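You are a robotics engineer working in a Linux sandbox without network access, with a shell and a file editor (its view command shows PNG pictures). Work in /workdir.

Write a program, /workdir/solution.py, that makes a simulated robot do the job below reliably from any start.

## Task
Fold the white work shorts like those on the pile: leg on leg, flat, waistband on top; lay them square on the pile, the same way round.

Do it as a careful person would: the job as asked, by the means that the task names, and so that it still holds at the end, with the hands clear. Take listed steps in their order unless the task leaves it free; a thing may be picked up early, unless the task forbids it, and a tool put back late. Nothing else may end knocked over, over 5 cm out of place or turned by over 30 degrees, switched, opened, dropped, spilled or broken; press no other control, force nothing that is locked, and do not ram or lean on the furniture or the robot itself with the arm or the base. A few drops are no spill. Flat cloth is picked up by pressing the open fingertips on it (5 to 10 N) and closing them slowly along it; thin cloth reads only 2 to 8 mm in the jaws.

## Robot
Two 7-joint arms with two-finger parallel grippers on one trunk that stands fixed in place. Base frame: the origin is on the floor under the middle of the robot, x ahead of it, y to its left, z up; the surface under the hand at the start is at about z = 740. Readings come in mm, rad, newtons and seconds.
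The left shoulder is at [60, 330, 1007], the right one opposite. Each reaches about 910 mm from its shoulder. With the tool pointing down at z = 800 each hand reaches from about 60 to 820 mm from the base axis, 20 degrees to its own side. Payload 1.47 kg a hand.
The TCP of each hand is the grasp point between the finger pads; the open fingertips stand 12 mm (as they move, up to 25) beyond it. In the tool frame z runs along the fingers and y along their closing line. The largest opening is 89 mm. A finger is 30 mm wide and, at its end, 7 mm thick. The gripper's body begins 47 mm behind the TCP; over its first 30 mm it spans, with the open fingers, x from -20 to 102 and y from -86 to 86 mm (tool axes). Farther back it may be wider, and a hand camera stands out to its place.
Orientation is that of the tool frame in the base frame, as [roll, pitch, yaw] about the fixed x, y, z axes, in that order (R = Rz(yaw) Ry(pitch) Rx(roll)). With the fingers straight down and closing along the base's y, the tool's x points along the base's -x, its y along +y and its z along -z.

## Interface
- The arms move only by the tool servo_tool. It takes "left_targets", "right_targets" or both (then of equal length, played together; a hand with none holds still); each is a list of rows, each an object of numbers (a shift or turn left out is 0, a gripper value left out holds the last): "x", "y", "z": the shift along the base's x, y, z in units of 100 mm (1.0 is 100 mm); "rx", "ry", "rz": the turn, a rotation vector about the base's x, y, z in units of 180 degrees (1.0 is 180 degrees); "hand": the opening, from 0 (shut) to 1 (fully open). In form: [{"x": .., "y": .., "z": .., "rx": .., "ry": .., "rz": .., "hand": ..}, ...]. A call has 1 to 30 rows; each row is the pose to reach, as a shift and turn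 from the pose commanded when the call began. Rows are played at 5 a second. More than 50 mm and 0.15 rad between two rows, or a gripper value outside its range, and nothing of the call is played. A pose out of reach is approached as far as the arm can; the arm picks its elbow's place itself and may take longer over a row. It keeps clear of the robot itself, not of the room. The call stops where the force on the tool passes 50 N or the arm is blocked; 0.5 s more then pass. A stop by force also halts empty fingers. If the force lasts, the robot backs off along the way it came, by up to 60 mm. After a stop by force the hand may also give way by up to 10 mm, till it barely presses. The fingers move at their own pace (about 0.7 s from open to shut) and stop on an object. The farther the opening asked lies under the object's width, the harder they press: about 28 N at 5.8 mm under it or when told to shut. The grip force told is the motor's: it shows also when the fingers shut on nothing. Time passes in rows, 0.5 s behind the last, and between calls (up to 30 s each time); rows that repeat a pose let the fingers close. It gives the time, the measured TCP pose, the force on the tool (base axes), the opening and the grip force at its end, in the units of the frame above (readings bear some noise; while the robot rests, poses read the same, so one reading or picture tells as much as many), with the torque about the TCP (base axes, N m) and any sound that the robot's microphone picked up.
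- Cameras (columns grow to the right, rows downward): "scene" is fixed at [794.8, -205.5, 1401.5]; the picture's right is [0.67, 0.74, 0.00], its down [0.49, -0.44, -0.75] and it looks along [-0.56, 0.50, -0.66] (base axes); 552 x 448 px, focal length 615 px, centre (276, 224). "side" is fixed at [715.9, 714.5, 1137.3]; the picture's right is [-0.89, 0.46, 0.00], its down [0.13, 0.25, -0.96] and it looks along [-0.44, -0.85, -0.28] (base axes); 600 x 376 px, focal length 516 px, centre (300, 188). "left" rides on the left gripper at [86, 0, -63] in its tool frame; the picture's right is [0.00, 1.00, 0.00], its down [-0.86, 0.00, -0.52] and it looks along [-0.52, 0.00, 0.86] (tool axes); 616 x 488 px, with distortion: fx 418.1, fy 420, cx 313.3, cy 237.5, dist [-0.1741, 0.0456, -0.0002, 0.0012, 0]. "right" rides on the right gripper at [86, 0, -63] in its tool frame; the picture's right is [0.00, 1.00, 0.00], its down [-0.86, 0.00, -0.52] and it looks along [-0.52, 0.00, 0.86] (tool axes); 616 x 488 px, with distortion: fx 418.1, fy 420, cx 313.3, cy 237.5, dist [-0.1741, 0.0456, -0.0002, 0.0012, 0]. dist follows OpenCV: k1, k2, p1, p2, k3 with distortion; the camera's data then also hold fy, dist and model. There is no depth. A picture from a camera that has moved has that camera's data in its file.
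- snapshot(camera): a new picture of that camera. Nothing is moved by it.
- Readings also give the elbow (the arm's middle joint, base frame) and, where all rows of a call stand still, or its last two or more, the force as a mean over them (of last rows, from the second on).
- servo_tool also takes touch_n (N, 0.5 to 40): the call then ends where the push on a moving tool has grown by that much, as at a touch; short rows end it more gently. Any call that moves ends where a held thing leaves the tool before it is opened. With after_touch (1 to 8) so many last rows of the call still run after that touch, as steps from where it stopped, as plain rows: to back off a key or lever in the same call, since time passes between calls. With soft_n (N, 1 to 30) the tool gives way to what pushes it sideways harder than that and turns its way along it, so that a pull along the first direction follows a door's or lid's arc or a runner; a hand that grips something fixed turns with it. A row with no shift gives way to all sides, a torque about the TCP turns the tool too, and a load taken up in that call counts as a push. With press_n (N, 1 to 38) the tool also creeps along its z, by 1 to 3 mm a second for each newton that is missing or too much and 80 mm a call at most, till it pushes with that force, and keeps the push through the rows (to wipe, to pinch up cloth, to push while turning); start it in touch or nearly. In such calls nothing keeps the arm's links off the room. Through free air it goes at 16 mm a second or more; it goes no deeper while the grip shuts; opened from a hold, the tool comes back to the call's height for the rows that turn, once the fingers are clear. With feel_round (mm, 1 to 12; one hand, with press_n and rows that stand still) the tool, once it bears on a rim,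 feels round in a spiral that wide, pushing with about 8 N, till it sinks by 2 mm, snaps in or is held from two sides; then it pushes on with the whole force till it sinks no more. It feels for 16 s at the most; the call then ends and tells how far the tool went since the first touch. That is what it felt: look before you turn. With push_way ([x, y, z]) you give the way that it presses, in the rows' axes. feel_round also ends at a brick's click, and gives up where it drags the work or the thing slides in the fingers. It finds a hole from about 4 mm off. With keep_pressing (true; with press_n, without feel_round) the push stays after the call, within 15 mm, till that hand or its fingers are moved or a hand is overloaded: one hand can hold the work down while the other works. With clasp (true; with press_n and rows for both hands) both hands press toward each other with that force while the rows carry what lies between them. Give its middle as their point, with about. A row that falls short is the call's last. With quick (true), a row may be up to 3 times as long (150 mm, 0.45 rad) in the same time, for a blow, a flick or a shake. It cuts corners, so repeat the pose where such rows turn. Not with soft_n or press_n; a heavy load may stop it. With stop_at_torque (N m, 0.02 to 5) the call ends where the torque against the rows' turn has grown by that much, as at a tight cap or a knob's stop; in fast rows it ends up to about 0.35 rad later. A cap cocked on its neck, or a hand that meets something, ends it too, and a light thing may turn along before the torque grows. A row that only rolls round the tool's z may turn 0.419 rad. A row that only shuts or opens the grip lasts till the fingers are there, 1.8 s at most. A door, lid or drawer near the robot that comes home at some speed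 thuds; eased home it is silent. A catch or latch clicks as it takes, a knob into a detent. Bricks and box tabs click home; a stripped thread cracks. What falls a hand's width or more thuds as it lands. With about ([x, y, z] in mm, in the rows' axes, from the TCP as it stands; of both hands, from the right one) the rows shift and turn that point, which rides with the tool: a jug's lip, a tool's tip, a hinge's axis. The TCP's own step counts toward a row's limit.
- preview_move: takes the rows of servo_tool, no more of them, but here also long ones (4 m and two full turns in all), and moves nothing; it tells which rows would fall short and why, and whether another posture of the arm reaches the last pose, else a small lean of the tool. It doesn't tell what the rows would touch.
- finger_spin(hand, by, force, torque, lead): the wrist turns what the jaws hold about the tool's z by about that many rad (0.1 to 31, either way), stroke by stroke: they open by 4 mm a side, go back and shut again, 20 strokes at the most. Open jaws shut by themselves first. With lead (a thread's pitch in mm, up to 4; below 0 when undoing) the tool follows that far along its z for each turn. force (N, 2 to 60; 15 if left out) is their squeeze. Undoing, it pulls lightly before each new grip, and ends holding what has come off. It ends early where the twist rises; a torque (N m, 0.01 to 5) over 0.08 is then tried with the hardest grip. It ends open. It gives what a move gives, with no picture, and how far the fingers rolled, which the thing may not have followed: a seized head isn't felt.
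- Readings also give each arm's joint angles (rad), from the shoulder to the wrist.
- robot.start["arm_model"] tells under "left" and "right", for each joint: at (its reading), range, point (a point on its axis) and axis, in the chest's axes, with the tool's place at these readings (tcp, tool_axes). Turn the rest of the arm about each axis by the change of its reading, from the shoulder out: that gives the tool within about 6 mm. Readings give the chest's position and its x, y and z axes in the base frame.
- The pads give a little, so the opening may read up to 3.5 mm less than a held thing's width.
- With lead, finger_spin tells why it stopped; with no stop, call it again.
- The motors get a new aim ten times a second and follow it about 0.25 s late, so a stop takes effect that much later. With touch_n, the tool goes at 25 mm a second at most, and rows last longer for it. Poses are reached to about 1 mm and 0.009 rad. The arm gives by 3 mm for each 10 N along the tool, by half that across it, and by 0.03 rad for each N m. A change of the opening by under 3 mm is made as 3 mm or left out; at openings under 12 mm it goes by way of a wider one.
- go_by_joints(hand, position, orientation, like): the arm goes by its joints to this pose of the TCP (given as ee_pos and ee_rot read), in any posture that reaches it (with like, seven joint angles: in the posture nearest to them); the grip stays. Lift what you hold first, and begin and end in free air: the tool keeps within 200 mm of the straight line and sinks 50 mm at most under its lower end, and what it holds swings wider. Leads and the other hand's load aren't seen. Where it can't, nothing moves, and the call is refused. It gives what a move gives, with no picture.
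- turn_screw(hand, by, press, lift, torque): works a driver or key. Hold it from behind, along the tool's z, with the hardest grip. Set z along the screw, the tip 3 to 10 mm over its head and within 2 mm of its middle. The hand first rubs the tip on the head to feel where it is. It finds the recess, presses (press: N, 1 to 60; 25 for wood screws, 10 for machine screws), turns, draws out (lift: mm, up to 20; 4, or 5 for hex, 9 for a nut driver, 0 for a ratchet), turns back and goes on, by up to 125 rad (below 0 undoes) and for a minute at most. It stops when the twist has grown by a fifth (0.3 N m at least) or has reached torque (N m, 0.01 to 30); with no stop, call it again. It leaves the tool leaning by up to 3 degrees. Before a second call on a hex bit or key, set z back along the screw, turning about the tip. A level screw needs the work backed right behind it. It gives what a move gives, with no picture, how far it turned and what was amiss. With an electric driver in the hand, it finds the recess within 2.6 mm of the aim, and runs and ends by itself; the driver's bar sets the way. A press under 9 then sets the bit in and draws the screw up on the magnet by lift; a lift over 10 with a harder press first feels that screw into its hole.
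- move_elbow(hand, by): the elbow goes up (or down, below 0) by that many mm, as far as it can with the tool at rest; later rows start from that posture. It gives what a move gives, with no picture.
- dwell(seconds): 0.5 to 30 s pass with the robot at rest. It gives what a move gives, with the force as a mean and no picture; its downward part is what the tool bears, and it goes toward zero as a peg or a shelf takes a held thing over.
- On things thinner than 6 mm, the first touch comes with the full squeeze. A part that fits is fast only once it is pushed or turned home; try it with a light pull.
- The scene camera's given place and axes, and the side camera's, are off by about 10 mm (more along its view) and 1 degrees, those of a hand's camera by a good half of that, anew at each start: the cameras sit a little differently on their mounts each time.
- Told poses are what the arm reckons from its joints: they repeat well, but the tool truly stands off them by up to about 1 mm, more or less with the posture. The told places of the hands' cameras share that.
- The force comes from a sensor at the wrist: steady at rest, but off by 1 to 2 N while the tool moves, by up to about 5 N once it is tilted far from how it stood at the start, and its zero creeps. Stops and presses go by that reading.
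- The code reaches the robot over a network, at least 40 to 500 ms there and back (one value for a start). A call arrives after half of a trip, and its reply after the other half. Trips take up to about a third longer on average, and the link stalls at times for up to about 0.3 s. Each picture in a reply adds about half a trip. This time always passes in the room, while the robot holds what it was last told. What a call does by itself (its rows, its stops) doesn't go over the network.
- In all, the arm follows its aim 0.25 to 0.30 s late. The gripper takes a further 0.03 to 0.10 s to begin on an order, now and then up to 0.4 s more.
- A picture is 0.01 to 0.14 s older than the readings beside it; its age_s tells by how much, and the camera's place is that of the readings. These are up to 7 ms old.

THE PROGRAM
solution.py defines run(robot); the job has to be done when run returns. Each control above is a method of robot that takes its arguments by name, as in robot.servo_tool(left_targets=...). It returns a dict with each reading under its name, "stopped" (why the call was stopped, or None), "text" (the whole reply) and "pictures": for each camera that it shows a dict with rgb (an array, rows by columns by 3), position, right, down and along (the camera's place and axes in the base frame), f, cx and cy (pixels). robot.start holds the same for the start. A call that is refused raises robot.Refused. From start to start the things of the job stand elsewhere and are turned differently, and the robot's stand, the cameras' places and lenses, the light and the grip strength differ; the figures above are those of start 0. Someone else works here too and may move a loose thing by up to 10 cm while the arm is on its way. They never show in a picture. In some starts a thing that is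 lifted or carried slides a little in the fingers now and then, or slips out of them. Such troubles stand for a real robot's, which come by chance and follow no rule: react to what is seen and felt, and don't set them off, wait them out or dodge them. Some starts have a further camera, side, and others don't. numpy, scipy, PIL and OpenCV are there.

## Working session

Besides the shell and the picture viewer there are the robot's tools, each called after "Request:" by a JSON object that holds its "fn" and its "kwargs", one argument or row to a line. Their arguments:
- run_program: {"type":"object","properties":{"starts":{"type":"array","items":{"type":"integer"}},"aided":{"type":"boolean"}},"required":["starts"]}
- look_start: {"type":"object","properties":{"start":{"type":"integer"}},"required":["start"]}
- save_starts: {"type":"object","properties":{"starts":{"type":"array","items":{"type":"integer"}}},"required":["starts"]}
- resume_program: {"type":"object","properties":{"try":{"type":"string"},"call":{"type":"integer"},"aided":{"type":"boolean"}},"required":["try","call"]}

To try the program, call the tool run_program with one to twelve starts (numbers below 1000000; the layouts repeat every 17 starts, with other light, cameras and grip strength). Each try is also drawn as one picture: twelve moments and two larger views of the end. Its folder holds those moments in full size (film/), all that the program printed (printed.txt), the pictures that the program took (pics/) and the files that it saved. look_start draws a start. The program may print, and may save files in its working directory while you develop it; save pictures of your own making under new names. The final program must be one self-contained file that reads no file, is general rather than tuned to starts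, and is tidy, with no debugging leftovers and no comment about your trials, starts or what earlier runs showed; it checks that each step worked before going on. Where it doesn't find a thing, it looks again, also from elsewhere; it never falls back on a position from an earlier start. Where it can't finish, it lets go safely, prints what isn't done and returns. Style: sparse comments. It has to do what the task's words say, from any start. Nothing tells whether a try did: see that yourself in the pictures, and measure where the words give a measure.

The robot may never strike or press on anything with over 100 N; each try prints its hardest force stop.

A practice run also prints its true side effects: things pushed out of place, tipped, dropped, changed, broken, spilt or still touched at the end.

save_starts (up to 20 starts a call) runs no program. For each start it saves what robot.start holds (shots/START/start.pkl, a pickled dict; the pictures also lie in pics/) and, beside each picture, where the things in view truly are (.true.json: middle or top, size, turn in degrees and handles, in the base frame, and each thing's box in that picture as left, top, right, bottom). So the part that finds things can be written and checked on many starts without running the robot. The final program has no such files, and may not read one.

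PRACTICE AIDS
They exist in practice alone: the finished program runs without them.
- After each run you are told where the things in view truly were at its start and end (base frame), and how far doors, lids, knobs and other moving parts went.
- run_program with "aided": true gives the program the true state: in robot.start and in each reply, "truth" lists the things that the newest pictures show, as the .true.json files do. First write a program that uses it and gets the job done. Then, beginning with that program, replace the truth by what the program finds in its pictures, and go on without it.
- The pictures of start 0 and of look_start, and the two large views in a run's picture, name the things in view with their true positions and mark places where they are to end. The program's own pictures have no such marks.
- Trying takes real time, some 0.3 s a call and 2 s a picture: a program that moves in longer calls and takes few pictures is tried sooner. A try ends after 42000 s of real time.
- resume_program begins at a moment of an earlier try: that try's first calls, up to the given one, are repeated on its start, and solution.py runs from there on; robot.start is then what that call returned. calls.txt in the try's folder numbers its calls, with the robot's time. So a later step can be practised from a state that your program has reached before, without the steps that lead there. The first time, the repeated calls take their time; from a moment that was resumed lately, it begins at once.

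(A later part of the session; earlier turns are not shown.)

```bash
cd /workdir && ls && wc -l main.py solution.py devtail.py && cmp main.py main_012.py && cat mk.sh && tail -n 30 solution.py
```

```text
b3.py
cal.py
cp.py
devtail.py
dry.py
dry2.py
dry3.py
el.py
el2.py
endview.py
ev.py
fin.py
fl.py
frame.py
hf.py
kin.py
ld.py
lib.py
log.txt
main.py
main_009.py
main_010.py
main_011.py
main_012.py
mk.sh
mont.py
off.py
pics
runs
shots
show.py
so.py
so2.py
so3.py
solution.py
sq.py
stage.py
start0
t1.py
t2.py
tc.py
tc2.py
tc3.pkl
tc3.py
tc4.py
tc5.pkl
tc5.py
tc6.pkl
tc6.py
tc7.py
tc8.py
tools.py
vis.py
  885 main.py
  964 solution.py
   77 devtail.py
 1926 total
#!/bin/bash
# mk.sh "{variants}" "{faults by layout}" : development build
cat main.py devtail.py > solution.py; echo "VARIANTS = ${1:-dict()}" >> solution.py; echo "INJECT = ${2:-dict()}" >> solution.py
        return call
SPY = (); LIMIT = 9800
_run = run
def run(robot):
    rng = np.random.default_rng(zlib.crc32(robot.start['pictures']['left']['rgb'].tobytes()))
    for name, values in VARIANTS.items():
        globals()[name] = values[rng.integers(len(values))]; _log('variant', name, globals()[name])
    _log('left', robot.start['left_ee_pos'])
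    try: _run(_Robot(robot))
    except TimeoutError: _log('= TIMEOUT'); builtins.print('dev time limit')
_PILE = {0:(506,550),1:(517,533),2:(509,604),3:(575,303),4:(447,506),5:(464,398),6:(435,399),7:(596,423),8:(508,662),9:(468,496),10:(517,493),11:(636,322),12:(482,509),13:(614,336),14:(580,460),15:(493,601),16:(535,704)}
_FAULT = [None]
def _inject(name, when):
    fn = getattr(Job, name)
    def g(self, *a, **k):
        r = fn(self, *a, **k)
        if name == 'survey': _FAULT[0] = INJECT.get(min(_PILE, key=lambda i: norm(self.pile[:2] + (3, 1) - _PILE[i]))); _log('variant FAULT', _FAULT[0])
        elif _FAULT[0] == when: _FAULT[0] = None; _log('= INJECTED', when); raise Trouble('injected')
        return r
    setattr(Job, name, g)
_inject('survey', 0); _inject('measure_half', 'half'); _inject('overhang', 'pile'); _inject('measure_flat', 'flat')
_carry = Arms.carry
def _dropping(self, *goals, **k):
    _carry(self, *goals, **k)
    if _STACK and (_FAULT[0], _STACK[-1]) in (('drop', 'lay_on_pile'), ('hang', 'lay_flat')):
        _FAULT[0] = None; _log('= INJECTED drop'); self.grip(['right'], .3); self.grip(['right'], 0)
Arms.carry = _dropping
INJECT = {}
VARIANTS = dict()
INJECT = {13:'half',4:'hang',10:'flat'}
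```

```bash
cd /workdir && sed -n 1,520p main.py
```

```text
"""Spreads the work shorts, folds them leg on leg and lays them, folded across, on the pile."""
from contextlib import suppress
from functools import cached_property
from types import SimpleNamespace

import cv2
import numpy as np
from scipy.ndimage import gaussian_filter1d, grey_closing, map_coordinates, maximum_filter1d, minimum_filter1d
from scipy.optimize import least_squares, minimize
from scipy.spatial.transform import Rotation as Rot

HANDS = ('left', 'right')
SIDE = {'left': 1, 'right': -1}
SHOULDER = {h: np.array([60., 330. * SIDE[h]]) for h in HANDS}
TABLE, TABLE_DEPTH, PILE_TOP = 740., 640., 772.
TIP = 22.  # shut fingertips beyond the TCP
CAMERA = np.array([86., 0., -63.])
GRIPPER = np.array([[x, y, z] for x in (-20, 102) for y in (-86, 86) for z in (-47, -77)]
                   + [[x, y, -200] for x in (-65, 65) for y in (-65, 65)], float)
FINGERS_IN_VIEW = [np.array([[0, 300], [150, 300], [200, 345], [200, 488], [0, 488]]),
                   np.array([[616, 300], [470, 300], [420, 345], [420, 488], [616, 488]])]
# Outline of a folded pair, as (toward the waistband, toward the middle fold).
FOLDED = np.array([[135, 154], [133, -36], [95, -36], [65, -54], [65, -130], [52, -130],
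                   [52, -147], [-103, -134], [-132, -119], [-131, 154]], float)
FOLD_LENGTH = 254.
# The fingertips' way while laying (distance from where they end, height over the pile), and that end on the pile.
LAY = [(FOLD_LENGTH + 5, 290), (FOLD_LENGTH - 5, 245), (186, 191), (118, 132), (50, 67), (0, 20)]
LAY_END = np.array([-102., 134.])
ATTEMPTS, PATIENCE = 20, 750.  # no further attempt after so many seconds


class Trouble(Exception):
    """A step did not work."""


def norm(v):
    return np.linalg.norm(v, axis=-1)


def unit(v):
    return np.asarray(v, float) / max(norm(v), 1e-9)


def vec(a):
    return np.array([np.cos(a), np.sin(a)])


def ang(v):
    return np.arctan2(v[1], v[0])


def left_of(v):
    return np.array([-v[1], v[0]])


def wrap(a, period=2 * np.pi):
    return (a + period / 2) % period - period / 2


def axes(a):
    return np.array([vec(a), left_of(vec(a))])


# A pose is [x, y, z, yaw, lean x, lean y]; without lean the fingers point straight down.

def pose(xy, z, yaw, lean=(0, 0)):
    return np.array([xy[0], xy[1], z, yaw, lean[0], lean[1]], float)


def orient(p):
    return Rot.from_rotvec([p[5], -p[4], 0]) * Rot.from_euler('xz', [np.pi, p[3]])


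def bearing(h, xy):
    return ang(xy[:2] - SHOULDER[h])


def span(h, p):
    """Shoulder to wrist; the arm is straight at 650."""
    z = orient(p).apply([0, 0, 1])
    d = p[:3] - 247 * z - np.r_[SHOULDER[h], 1007]
    return np.hypot(d @ z, norm(d - (d @ z) * z) - 76)


def hold(h, xy, z, yaw, lean=(0, 0), limit=628):
    """The pose that has the fingertips here, leaning as much as the reach asks."""
    p, out = pose(xy, z, yaw, lean), vec(bearing(h, xy))
    while True:
        p[:3] = np.r_[xy, z] - TIP * orient(p).apply([0, 0, 1])
        if span(h, p) < limit or p[4:] @ out > 1.0 + .3 * min(1, (z - TABLE) / 300):
            break
        p[4:] += .03 * out
    p[2] = max(p[2], TABLE + 12 - orient(p).apply(GRIPPER)[:, 2].min())
    return p


def jaws(h, xy, along, yaw=None):
    """The pose for a pinch that closes along a line, with both fingertips down."""
    yaw = bearing(h, xy) if yaw is None else yaw
    p = pose(xy, TABLE + 28, yaw + wrap(ang(along) + np.pi / 2 - yaw, np.pi))
    out = vec(p[3]) * np.sign(vec(p[3]) @ vec(bearing(h, xy)))
    while span(h, p) > 635 and norm(p[4:]) < .75:
        p[4:] += .03 * out
        p[:2] = xy - 25 * p[4:]
    return p


def eye(h, xy, height, yaw):
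    """The pose that shows this point in the part of the picture that the fingers leave free."""
    out = vec(bearing(h, xy))
    for back in range(0, 500, 15):
        p = pose(xy, 0, yaw, .36 * vec(yaw) + np.arctan2(back, height) * out)
        p[:3] = np.r_[xy - back * out, TABLE + height] - orient(p).apply(CAMERA)
        if span(h, p) < 625:
            break
    return p


def parked(h):
    return pose([370, 425 * SIDE[h] - 25], 1150, 0, (.5, 0))


class View:
    """A picture from a hand's camera."""

    def __init__(self, data, mount=np.zeros(6)):
        self.data = data
        told = np.c_[data['right'], data['down'], data['along']]
        self.place = data['position'] + told @ mount[:3]
        self.axes = told @ Rot.from_rotvec(mount[3:] / 500).as_matrix()
        self.lens = np.array([[data['f'], 0, data['cx']], [0, data['fy'], data['cy']], [0, 0, 1]])

    def pixels(self, xy, z):
        q = (np.concatenate([xy, np.full_like(xy[..., :1], z)], -1) - self.place) @ self.axes
        x, y = np.moveaxis(q[..., :2] / np.maximum(q[..., 2:], 1), -1, 0)
        k1, k2, p1, p2, k3 = self.data['dist']
        r = np.minimum(x * x + y * y, 4)
        g = 1 + r * (k1 + r * (k2 + r * k3))
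        n = [x * g + 2 * p1 * x * y + p2 * (r + 2 * x * x), y * g + p1 * (r + 2 * y * y) + 2 * p2 * x * y]
        return np.stack(n, -1) * self.lens.diagonal()[:2] + self.lens[:2, 2]

    def points(self, uv, z):
        n = cv2.undistortPoints(np.asarray(uv, float).reshape(-1, 1, 2), self.lens, np.array(self.data['dist']))
        ray = np.c_[n[:, 0], np.ones(len(n))] @ self.axes.T
        return (self.place + ray * (z - self.place[2]) / np.minimum(ray[:, 2:], -.05))[:, :2]

    def sample(self, image, xy, z):
        uv = self.pixels(xy, z)
        return map_coordinates(image, [uv[..., 1], uv[..., 0]], order=1, output=float)

    def colours(self, blur):
        return np.log(cv2.GaussianBlur(self.data['rgb'].astype(np.float32), (0, 0), blur) + 4)

    def clear(self):
        mask = np.pad(np.ones(np.array(self.data['rgb'].shape[:2]) - 8, np.uint8), 4)
        return cv2.fillPoly(mask, FINGERS_IN_VIEW, 0)

    def cloth(self, edge):
        """Mask of what is white and lies on the brown table."""
        colours = self.colours(.9)
        tint, blue = colours[..., 0] - colours[..., 2], colours[..., 2]
        x = self.points(np.indices(tint.shape)[::-1].transpose(1, 2, 0), TABLE)[:, 0].reshape(tint.shape)
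        table = (x > edge + 6) & (x < edge + TABLE_DEPTH) & (self.clear() > 0)
        wood = table & (tint > .42)
        if wood.sum() < 500:
            return np.zeros(tint.shape, np.uint8)
        pale = table & (tint < np.median(tint[wood]) - .3) & (blue > np.median(blue[wood]) + .3)
        if pale.sum() < 500:
            return np.zeros(tint.shape, np.uint8)
        white = np.median(blue[pale])
        floor = np.where(table, min(np.median(blue[wood]) + .1, white - .9), white - .42)
        mask = (tint < .55 * np.median(tint[pale]) + .45 * np.median(tint[wood])) & (blue > floor)
        mask &= (x > edge - 45) & (x < edge + TABLE_DEPTH) & (cv2.dilate(self.clear(), disk(7)) > 0)
        return cv2.morphologyEx(mask.astype(np.uint8), cv2.MORPH_OPEN, disk(5))

    @cached_property
    def shade(self):
        return self.colours(.5)[..., 1]

    def stitching(self, start, band, down, length, slant):
        """Darkness of the waistband's stitch line, if an edge that runs along `band` is the waistband's."""
        strips = [start + grid(np.arange(8, 60, .5), np.arange(6, length)) @ [down, band + s * down]
                  for s in np.arange(-slant, slant + .01, .05)]
        shades = gaussian_filter1d(self.sample(self.shade, np.array(strips), TABLE + 8), 2, axis=2)
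        dips = grey_closing(shades, (1, 19, 1)) - shades
        dips = np.minimum(dips, .12) * (maximum_filter1d(dips, 21, axis=1) < .2)
        lines = np.percentile(gaussian_filter1d(dips, 4, axis=1), 35, axis=2)
        return (lines[:, 46:78].max(1) - np.median(lines, 1)).max()

    def specks(self, edge):
        """Pixel places of the table top's light specks."""
        colours = self.colours(.5)
        tint = cv2.medianBlur(np.clip((colours[..., 0] - colours[..., 2]) * 200, 0, 255).astype(np.uint8), 15)
        wood = cv2.erode((tint > 84).astype(np.uint8) & self.clear(), disk(9))
        light = colours[..., 1] + colours[..., 2]
        d = cv2.GaussianBlur(light, (0, 0), 1.1) - cv2.GaussianBlur(light, (0, 0), 4)
        v, u = np.nonzero((d == cv2.dilate(d, disk(7))) & (d > .2) & (wood > 0))
        v, u = (k[np.argsort(-d[v, u])[:200]] for k in (v, u))
        if not len(u):
            return np.zeros((1, 2))
        before, after = np.c_[d[v, u - 1], d[v - 1, u]], np.c_[d[v, u + 1], d[v + 1, u]]
        uv = np.c_[u, v] + (before - after) / (2 * (before + after - 2 * d[v, u, None]) - 1e-6)
        return uv[self.points(uv, TABLE)[:, 0] > edge + 10]


def disk(n):
    return cv2.getStructuringElement(cv2.MORPH_ELLIPSE, (n, n))


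def grid(xs, ys):
    return np.stack(np.meshgrid(xs, ys, indexing='ij'), -1).astype(float)


def table_edge(views):
    xs, steps = np.arange(100, 520, 2.), []
    for view in views:
        red = view.sample(view.colours(1)[..., 0], grid(xs, view.place[1] + np.arange(-120, 120, 4)), TABLE)
        steps.append(np.where(red[:-4] > 0, red[4:] - red[:-4], 0))
    return xs[2 + np.argmax(np.percentile(np.hstack(steps), 30, axis=1))]


def mount_error(pictures, edge):
    """Shift and turn of a camera on its mount that make the table's specks agree between pictures."""
    specks = [View(p).specks(edge) for p in pictures]

    def on_table(mount):
        return [View(p, mount).points(s, TABLE) for p, s in zip(pictures, specks)]

    def misfit(mount):
        seen = on_table(mount)
        miss = np.concatenate([seen[i][a] - seen[j][b] for i, j, a, b in pairs])
        return np.r_[(miss / np.sqrt(1 + norm(miss)[:, None] * 5 / radius)).ravel(), mount * .15]

    mount = np.zeros(6)
    for radius in (32, 8, 3):
        seen, pairs = on_table(mount), []
        for i in range(len(seen)):
            for j in range(i):
                shift = seen[i][:, None] - seen[j]
                a, b = np.nonzero(norm(shift) < radius)
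                like = np.c_[shift[a, b], seen[i][a] * .03]
                votes = (norm(like[:, None] - like) < 3.5).sum(1)
                agreed = votes >= max(4, .6 * votes.max(initial=0) * (radius > 10))
                pairs.append((i, j, a[agreed], b[agreed]))
        if sum(len(p[2]) for p in pairs) < 15:
            return np.zeros(6)
        mount = least_squares(misfit, mount).x
    return mount if np.abs(mount).max() < 35 else np.zeros(6)


def resample(polygon, step):
    closed = np.r_[polygon, polygon[:1]]
    run = np.r_[0, np.cumsum(norm(np.diff(closed, axis=0)))]
    return np.stack([np.interp(np.arange(0, run[-1], step), run, c) for c in closed.T], -1)


def find_pile(view, edge):
    """Place (x, y, turn) of the folded pairs' outline, and how well it fits, up to 1."""
    signed = cv2.GaussianBlur((view.cloth(edge) * 2. - 1) * view.clear(), (0, 0), 1.5)
    rim = resample(FOLDED, 8)
    inward = np.array([left_of(unit(d)) for d in np.roll(rim, 1, 0) - np.roll(rim, -1, 0)])

    def fit(place, depth):
        inside, outside = (view.sample(signed, place[..., None, :2] + (rim + d * inward) @ turn, PILE_TOP)
                           for d in (depth, -depth) for turn in [axes(place.flat[2])])
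        return (inside - outside).mean(-1) / 2

    spots = grid(np.arange(edge + 130, edge + 520, 14), view.place[1] + np.arange(-400, 400, 14)).reshape(-1, 2)
    spots = spots[view.sample(signed, spots, PILE_TOP) > .5]
    if not len(spots):
        return None, 0
    tries = np.array([np.c_[spots, np.full(len(spots), a)] for a in np.arange(-.8, .81, .1)])
    place = tries.reshape(-1, 3)[np.argmax([fit(t, 16) for t in tries])]
    for depth in (10, 4, 1):
        first = place + np.r_[[np.zeros(3)], np.diag([depth, depth, depth / 200])]
        place = minimize(lambda p: -fit(p, depth), place, method='Nelder-Mead', options={'initial_simplex': first}).x
    return place, fit(place, 10)


def waist_corners(view, outline, sure=False):
    """Square corners with the waistband's stitching, as (score, tip, along band, along seam); sure ones show a long run."""
    n = len(outline)
    ahead, behind = np.roll(outline, -14, 0) - outline, np.roll(outline, 14, 0) - outline
    bend = np.arctan2(ahead[:, 0] * behind[:, 1] - ahead[:, 1] * behind[:, 0], (ahead * behind).sum(1)) % (2 * np.pi)
    free = view.sample(view.clear(), outline, TABLE + 8) > .99
    found = []
    for i in np.nonzero(bend < 2.2)[0]:
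        if bend[i] > bend[np.arange(i - 12, i + 13) % n].min() or not free[np.arange(i - 25, i + 26) % n].all():
            continue
        a, b = (outline[(i + way * np.arange(40)) % n] for way in (1, -1))
        da, db = (unit(s[13:20].mean(0) - s[4:10].mean(0)) for s in (a, b))
        square = np.exp(-((np.arccos(da @ db) - 1.66) / .3) ** 2)
        if square < .05:
            continue
        tip = a[4:20].mean(0) + da * np.linalg.solve(np.c_[da, -db], b[4:20].mean(0) - a[4:20].mean(0))[0]
        sharp = 1 / (1 + (norm(outline - tip).min() / 2.6) ** 4)
        for seam, band, down in ((a, db, da), (b, da, db)):
            outward = (seam[38] - tip) @ unit(down * (down @ band) - band)
            straight = np.exp(-(max(outward - 2, 0) / 3) ** 2)
            if not sure or view.stitching(tip, band, down, 70, .3) > .02:
                stitched = np.tanh(40 * view.stitching(tip, band, down, 20, .3))
                found.append((stitched * square * sharp * straight, (tip + outline[i]) / 2, band, down))
    return sorted(found, key=lambda c: -c[0])


def extreme(outline, near, way, radius=50):
    close = outline[norm(outline - near) < radius]
    if not len(close):
        raise Trouble('a corner of the shorts is not where it was laid')
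    return close[np.argmax(close @ way)]


class Arms:
    """Moves, pinches and pictures."""

    def __init__(self, robot):
        self.robot, self.state = robot, robot.start
        self.mount = {h: np.zeros(6) for h in HANDS}

    def at(self, h):
        place, turn = np.array(self.state[h + '_ee_pos']), Rot.from_euler('xyz', self.state[h + '_ee_rot'])
        z = turn.apply([0, 0, 1])
        lean = np.arccos(np.clip(-z[2], -1, 1)) * unit(z[:2])
        yaw = ang((Rot.from_rotvec([-lean[1], lean[0], 0]) * turn).apply([1, 0, 0]))
        return np.r_[place, bearing(h, place) + wrap(yaw - bearing(h, place)), lean]

    def tip(self, h):
        p = self.at(h)
        return p[:3] + TIP * orient(p).apply([0, 0, 1])

    def holds(self, h):
        return 1.2 < self.state[h + '_width'] < 25

    def move(self, *goals, step=46, opening=None, **options):
        """Through these poses, each {hand: pose}; True if nothing stopped it."""
        now = {h: self.at(h) for goal in goals for h in goal}
        rows = []
        for goal in goals:
            shift = {h: goal.get(h, now[h]) - now[h] for h in now}
            turn = .36 if options.get('quick') else .115
            n = int(max(1 + max(norm(d[:3]) / step, norm(d[3:]) / turn) for d in shift.values()))
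            rows += [{h: now[h] + shift[h] * (i + 1) / n for h in now} for i in range(n)]
            now = rows[-1]
        for first in range(0, len(rows), 30):
            targets = {}
            for h in now:
                start = self.at(h)
                steps = [np.r_[(r[h] - start)[:3] / 100, (orient(r[h]) * orient(start).inv()).as_rotvec() / np.pi]
                         for r in rows[first:first + 30]]
                hand = {} if opening is None else {'hand': opening}
                targets[h + '_targets'] = [dict(zip(('x', 'y', 'z', 'rx', 'ry', 'rz'), s.tolist()), **hand) for s in steps]
            try:
                self.state = self.robot.servo_tool(**targets, **options)
            except self.robot.Refused:
                return False
            if self.state['stopped']:
                return False
        return True

    def carry(self, *goals, **options):
        for h in goals[-1]:
            self.tuck_elbow(h)
        done = self.move(*goals, **options)
        if not all(self.holds(h) for h in goals[-1]):
            raise Trouble('the cloth slipped out of the fingers')
        if not done or any(norm((self.at(h) - p)[:3]) > 25 for h, p in goals[-1].items()):
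            raise Trouble('an arm did not get through')

    def tuck_elbow(self, h):
        outward = SIDE[h] * left_of(vec(bearing(h, self.at(h))))
        if (self.state[h + '_elbow'][:2] - SHOULDER[h]) @ outward > 80:
            with suppress(self.robot.Refused):
                self.state = self.robot.move_elbow(hand=h, by=200)

    def travel(self, goal, opening=1):
        """With empty hands, one after the other; long ways go by the joints, which keeps the elbow up."""
        for h, p in goal.items():
            way, facing = p - self.at(h), bearing(h, p)
            if norm(way[:3]) > 100 or norm(way[3:]) > .3 or abs(self.state[h + '_joint angles'][2]) > .8:
                upright = [-SIDE[h] * facing, 0, 0, 1.9, 0, 1.3, SIDE[h] * wrap(p[3] - facing)]
                with suppress(self.robot.Refused):
                    self.state = self.robot.go_by_joints(hand=h, position=p[:3].tolist(), like=np.clip(upright, -3, 3).tolist(),
                                                         orientation=orient(p).as_euler('xyz').tolist())
                    if self.state['stopped']:
                        raise Trouble('an arm did not get through')
        self.move(goal, goal, goal, step=120, quick=True, opening=opening)

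    def grip(self, hands, opening, **options):
        self.state = self.robot.servo_tool(**{h + '_targets': [{'hand': opening}] for h in hands}, **options)

    def pinch(self, goal, opening=.55, surface=TABLE):
        """Presses the open fingertips on the cloth and shuts them; True if each hand has cloth."""
        def at(z):
            return {h: np.r_[p[:2], surface + z, p[3:]] for h, p in goal.items()}

        self.travel({h: hold(h, p[:2], surface + 130, p[3], p[4:]) for h, p in goal.items()}, opening)
        self.move(at(70), at(46), step=60, quick=True)
        if any(norm((self.at(h) - p)[:3]) > 12 for h, p in at(46).items()):
            raise Trouble('the cloth is out of reach')
        for h in goal:
            self.move({h: at(10)[h]}, step=5, touch_n=4)
        self.grip(goal, 0, press_n=7)
        return all(self.holds(h) for h in goal)

    def release(self, ways, opening=.45):
        """Opens these hands and draws each off, first a little along its way."""
        self.grip(ways, opening)
        now = {h: (self.tip(h), self.at(h)) for h in ways}
        self.move(*[{h: hold(h, t[:2] + np.multiply(ways[h], off), t[2] + up, p[3], p[4:], 645) for h, (t, p) in now.items()}
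                    for off, up in ((22, 28), (28, 110))])

    def picture(self, h):
        return View(self.robot.snapshot(camera=h)['pictures'][h], self.mount[h])

    def look(self, h, xy, height, yaw=None, alone=True):
        goal = {k: parked(k) for k in HANDS if alone and k != h}
        goal[h] = eye(h, xy, height, bearing(h, xy) if yaw is None else yaw)
        self.travel(goal)
        return self.picture(h)


class Job:
    def __init__(self, robot):
        self.arms = Arms(robot)
        self.edge = self.room = self.pile = self.home = self.shorts = self.held_at = self.laid = None
        self.lifted = self.doubled = False

    def survey(self):
        """Finds the table's edge, the pile, the shorts and the free room, and calibrates the cameras."""
        arms, pictures = self.arms, {h: [] for h in HANDS}

        def both(left, right):
            arms.travel({'left': eye('left', *left), 'right': eye('right', *right)})
            for h in HANDS:
                pictures[h].append(arms.picture(h).data)

        arms.travel({h: parked(h) for h in HANDS})
        both((np.array([500., 420]), 600, 0), (np.array([500., -180]), 600, 0))
        self.edge = table_edge([View(pictures[h][0]) for h in HANDS])
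        middle = self.edge + 260
        both((np.array([middle, 480]), 420, -.9), (np.array([middle, -250]), 400, .9))
        both((np.array([middle, 330]), 480, .7), (np.array([middle, -450]), 500, -.4))
        arms.mount = {h: mount_error(pictures[h], self.edge) for h in HANDS}
        views = [View(p, arms.mount[h]) for h in HANDS for p in pictures[h]]
        self.edge = table_edge(views[::3])
        self.pile = max((find_pile(v, self.edge) for v in views[::3]), key=lambda f: f[1])[0]
        self.locate_pile()
        if not self.locate_shorts(views[::3]):
            raise Trouble('the shorts were not found')
        things = [o for o in self.outlines(views[3::2], 100)
                  if o[:, 1].mean() < self.shorts[1] - 230 and self.edge < o[:, 0].mean() < self.edge + 540]
        self.room = max([o[:, 1].max() + 30 for o in things] + [-620])

    def locate_pile(self):
        spots = [] if self.pile is None else [self.pile]
        for spot in spots + [np.array([self.edge + 280, y, 0]) for y in (600, 300, 0)]:
            place, fit = find_pile(self.arms.look('left', spot[:2], 520, spot[2]), self.edge)
            if fit > .5 and norm(place[:2] - spot[:2]) > 40:
                place, fit = find_pile(self.arms.look('left', place[:2], 520, place[2]), self.edge)
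            if fit > .8:
                self.pile = place
                return
        raise Trouble('the pile was not found')

    def locate_shorts(self, views=()):
        """True if the shorts lie on the table."""
        def largest(views):
            seen = [(cv2.contourArea(o.astype(np.float32)), o.mean(0)) for o in self.outlines(views)]
            seen = [s for s in seen if s[1][1] < self.pile[1] + 100 and s[1][0] > self.edge]
            return max(seen, key=lambda s: s[0], default=(0, None))

        area, self.shorts = largest(views)
        for h, y in (('left', 100), ('right', -250), ('left', 400)):
            if area < 25000:
                area, self.shorts = largest([self.arms.look(h, np.array([self.edge + 280, y]), 600, 0)])
        return area >= 25000

    def pile_outline(self):
        return self.pile[:2] + FOLDED @ axes(self.pile[2])

    def outlines(self, views, least=3000, z=TABLE + 8, with_pile=False):
        """Outlines of white things, counter-clockwise, a point for each mm."""
        origin = np.array([self.edge - 50, -850])
        spots = origin + grid(np.arange(TABLE_DEPTH + 50), np.arange(1850))
        seen = np.zeros(spots.shape[:2])
        for view in views:
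            mask = view.cloth(self.edge)
            if not with_pile:
                pile = view.pixels(resample(self.pile_outline(), 20), PILE_TOP - 8).astype(np.int32)
                mask &= 1 - cv2.dilate(cv2.fillPoly(np.zeros_like(mask), [pile], 1), disk(25))
            seen = np.maximum(seen, view.sample(mask, spots, z))
        contours = cv2.findContours((seen > .4).astype(np.uint8), cv2.RETR_EXTERNAL, cv2.CHAIN_APPROX_NONE)[0]
        return [resample(origin + gaussian_filter1d(c[:, 0, ::-1] * 1., 1, axis=0, mode='wrap'), 1)
                for c in contours if cv2.contourArea(c) > least]

    def outline(self, views, near, **options):
        seen = self.outlines(views, **options)
        if not seen:
            raise Trouble('the shorts are not in view')
        return max(seen, key=lambda o: cv2.pointPolygonTest(o.astype(np.float32), tuple(map(float, near)), True))

    def place_to_spread(self):
        """Middle of the waistband of the spread shorts."""
        low, high = self.room + 320, self.pile_outline()[:, 1].min() - 320
        return np.array([max(730, self.edge + 500), np.clip(0, low, high) if low < high else (low + high) / 2])

    def take(self, h, xy, along, inward, yaw=None, **options):
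        other = HANDS[h == 'left']
        if not self.arms.holds(other) and norm((self.arms.at(other) - parked(other))[:3]) > 20:
            self.arms.travel({other: parked(other)})
        for deeper in (0, 7, 14):
            if self.arms.pinch({h: jaws(h, xy + deeper * inward, along, yaw)}, **options):
                return
            self.arms.release({h: -inward})
        raise Trouble('the fingers got no cloth')

    def inspect(self, tip):
        view = self.arms.look('left', tip, 290)
        return [c for c in waist_corners(view, self.outline([view], tip), self.lifted) if norm(c[1] - tip) < 25]
```

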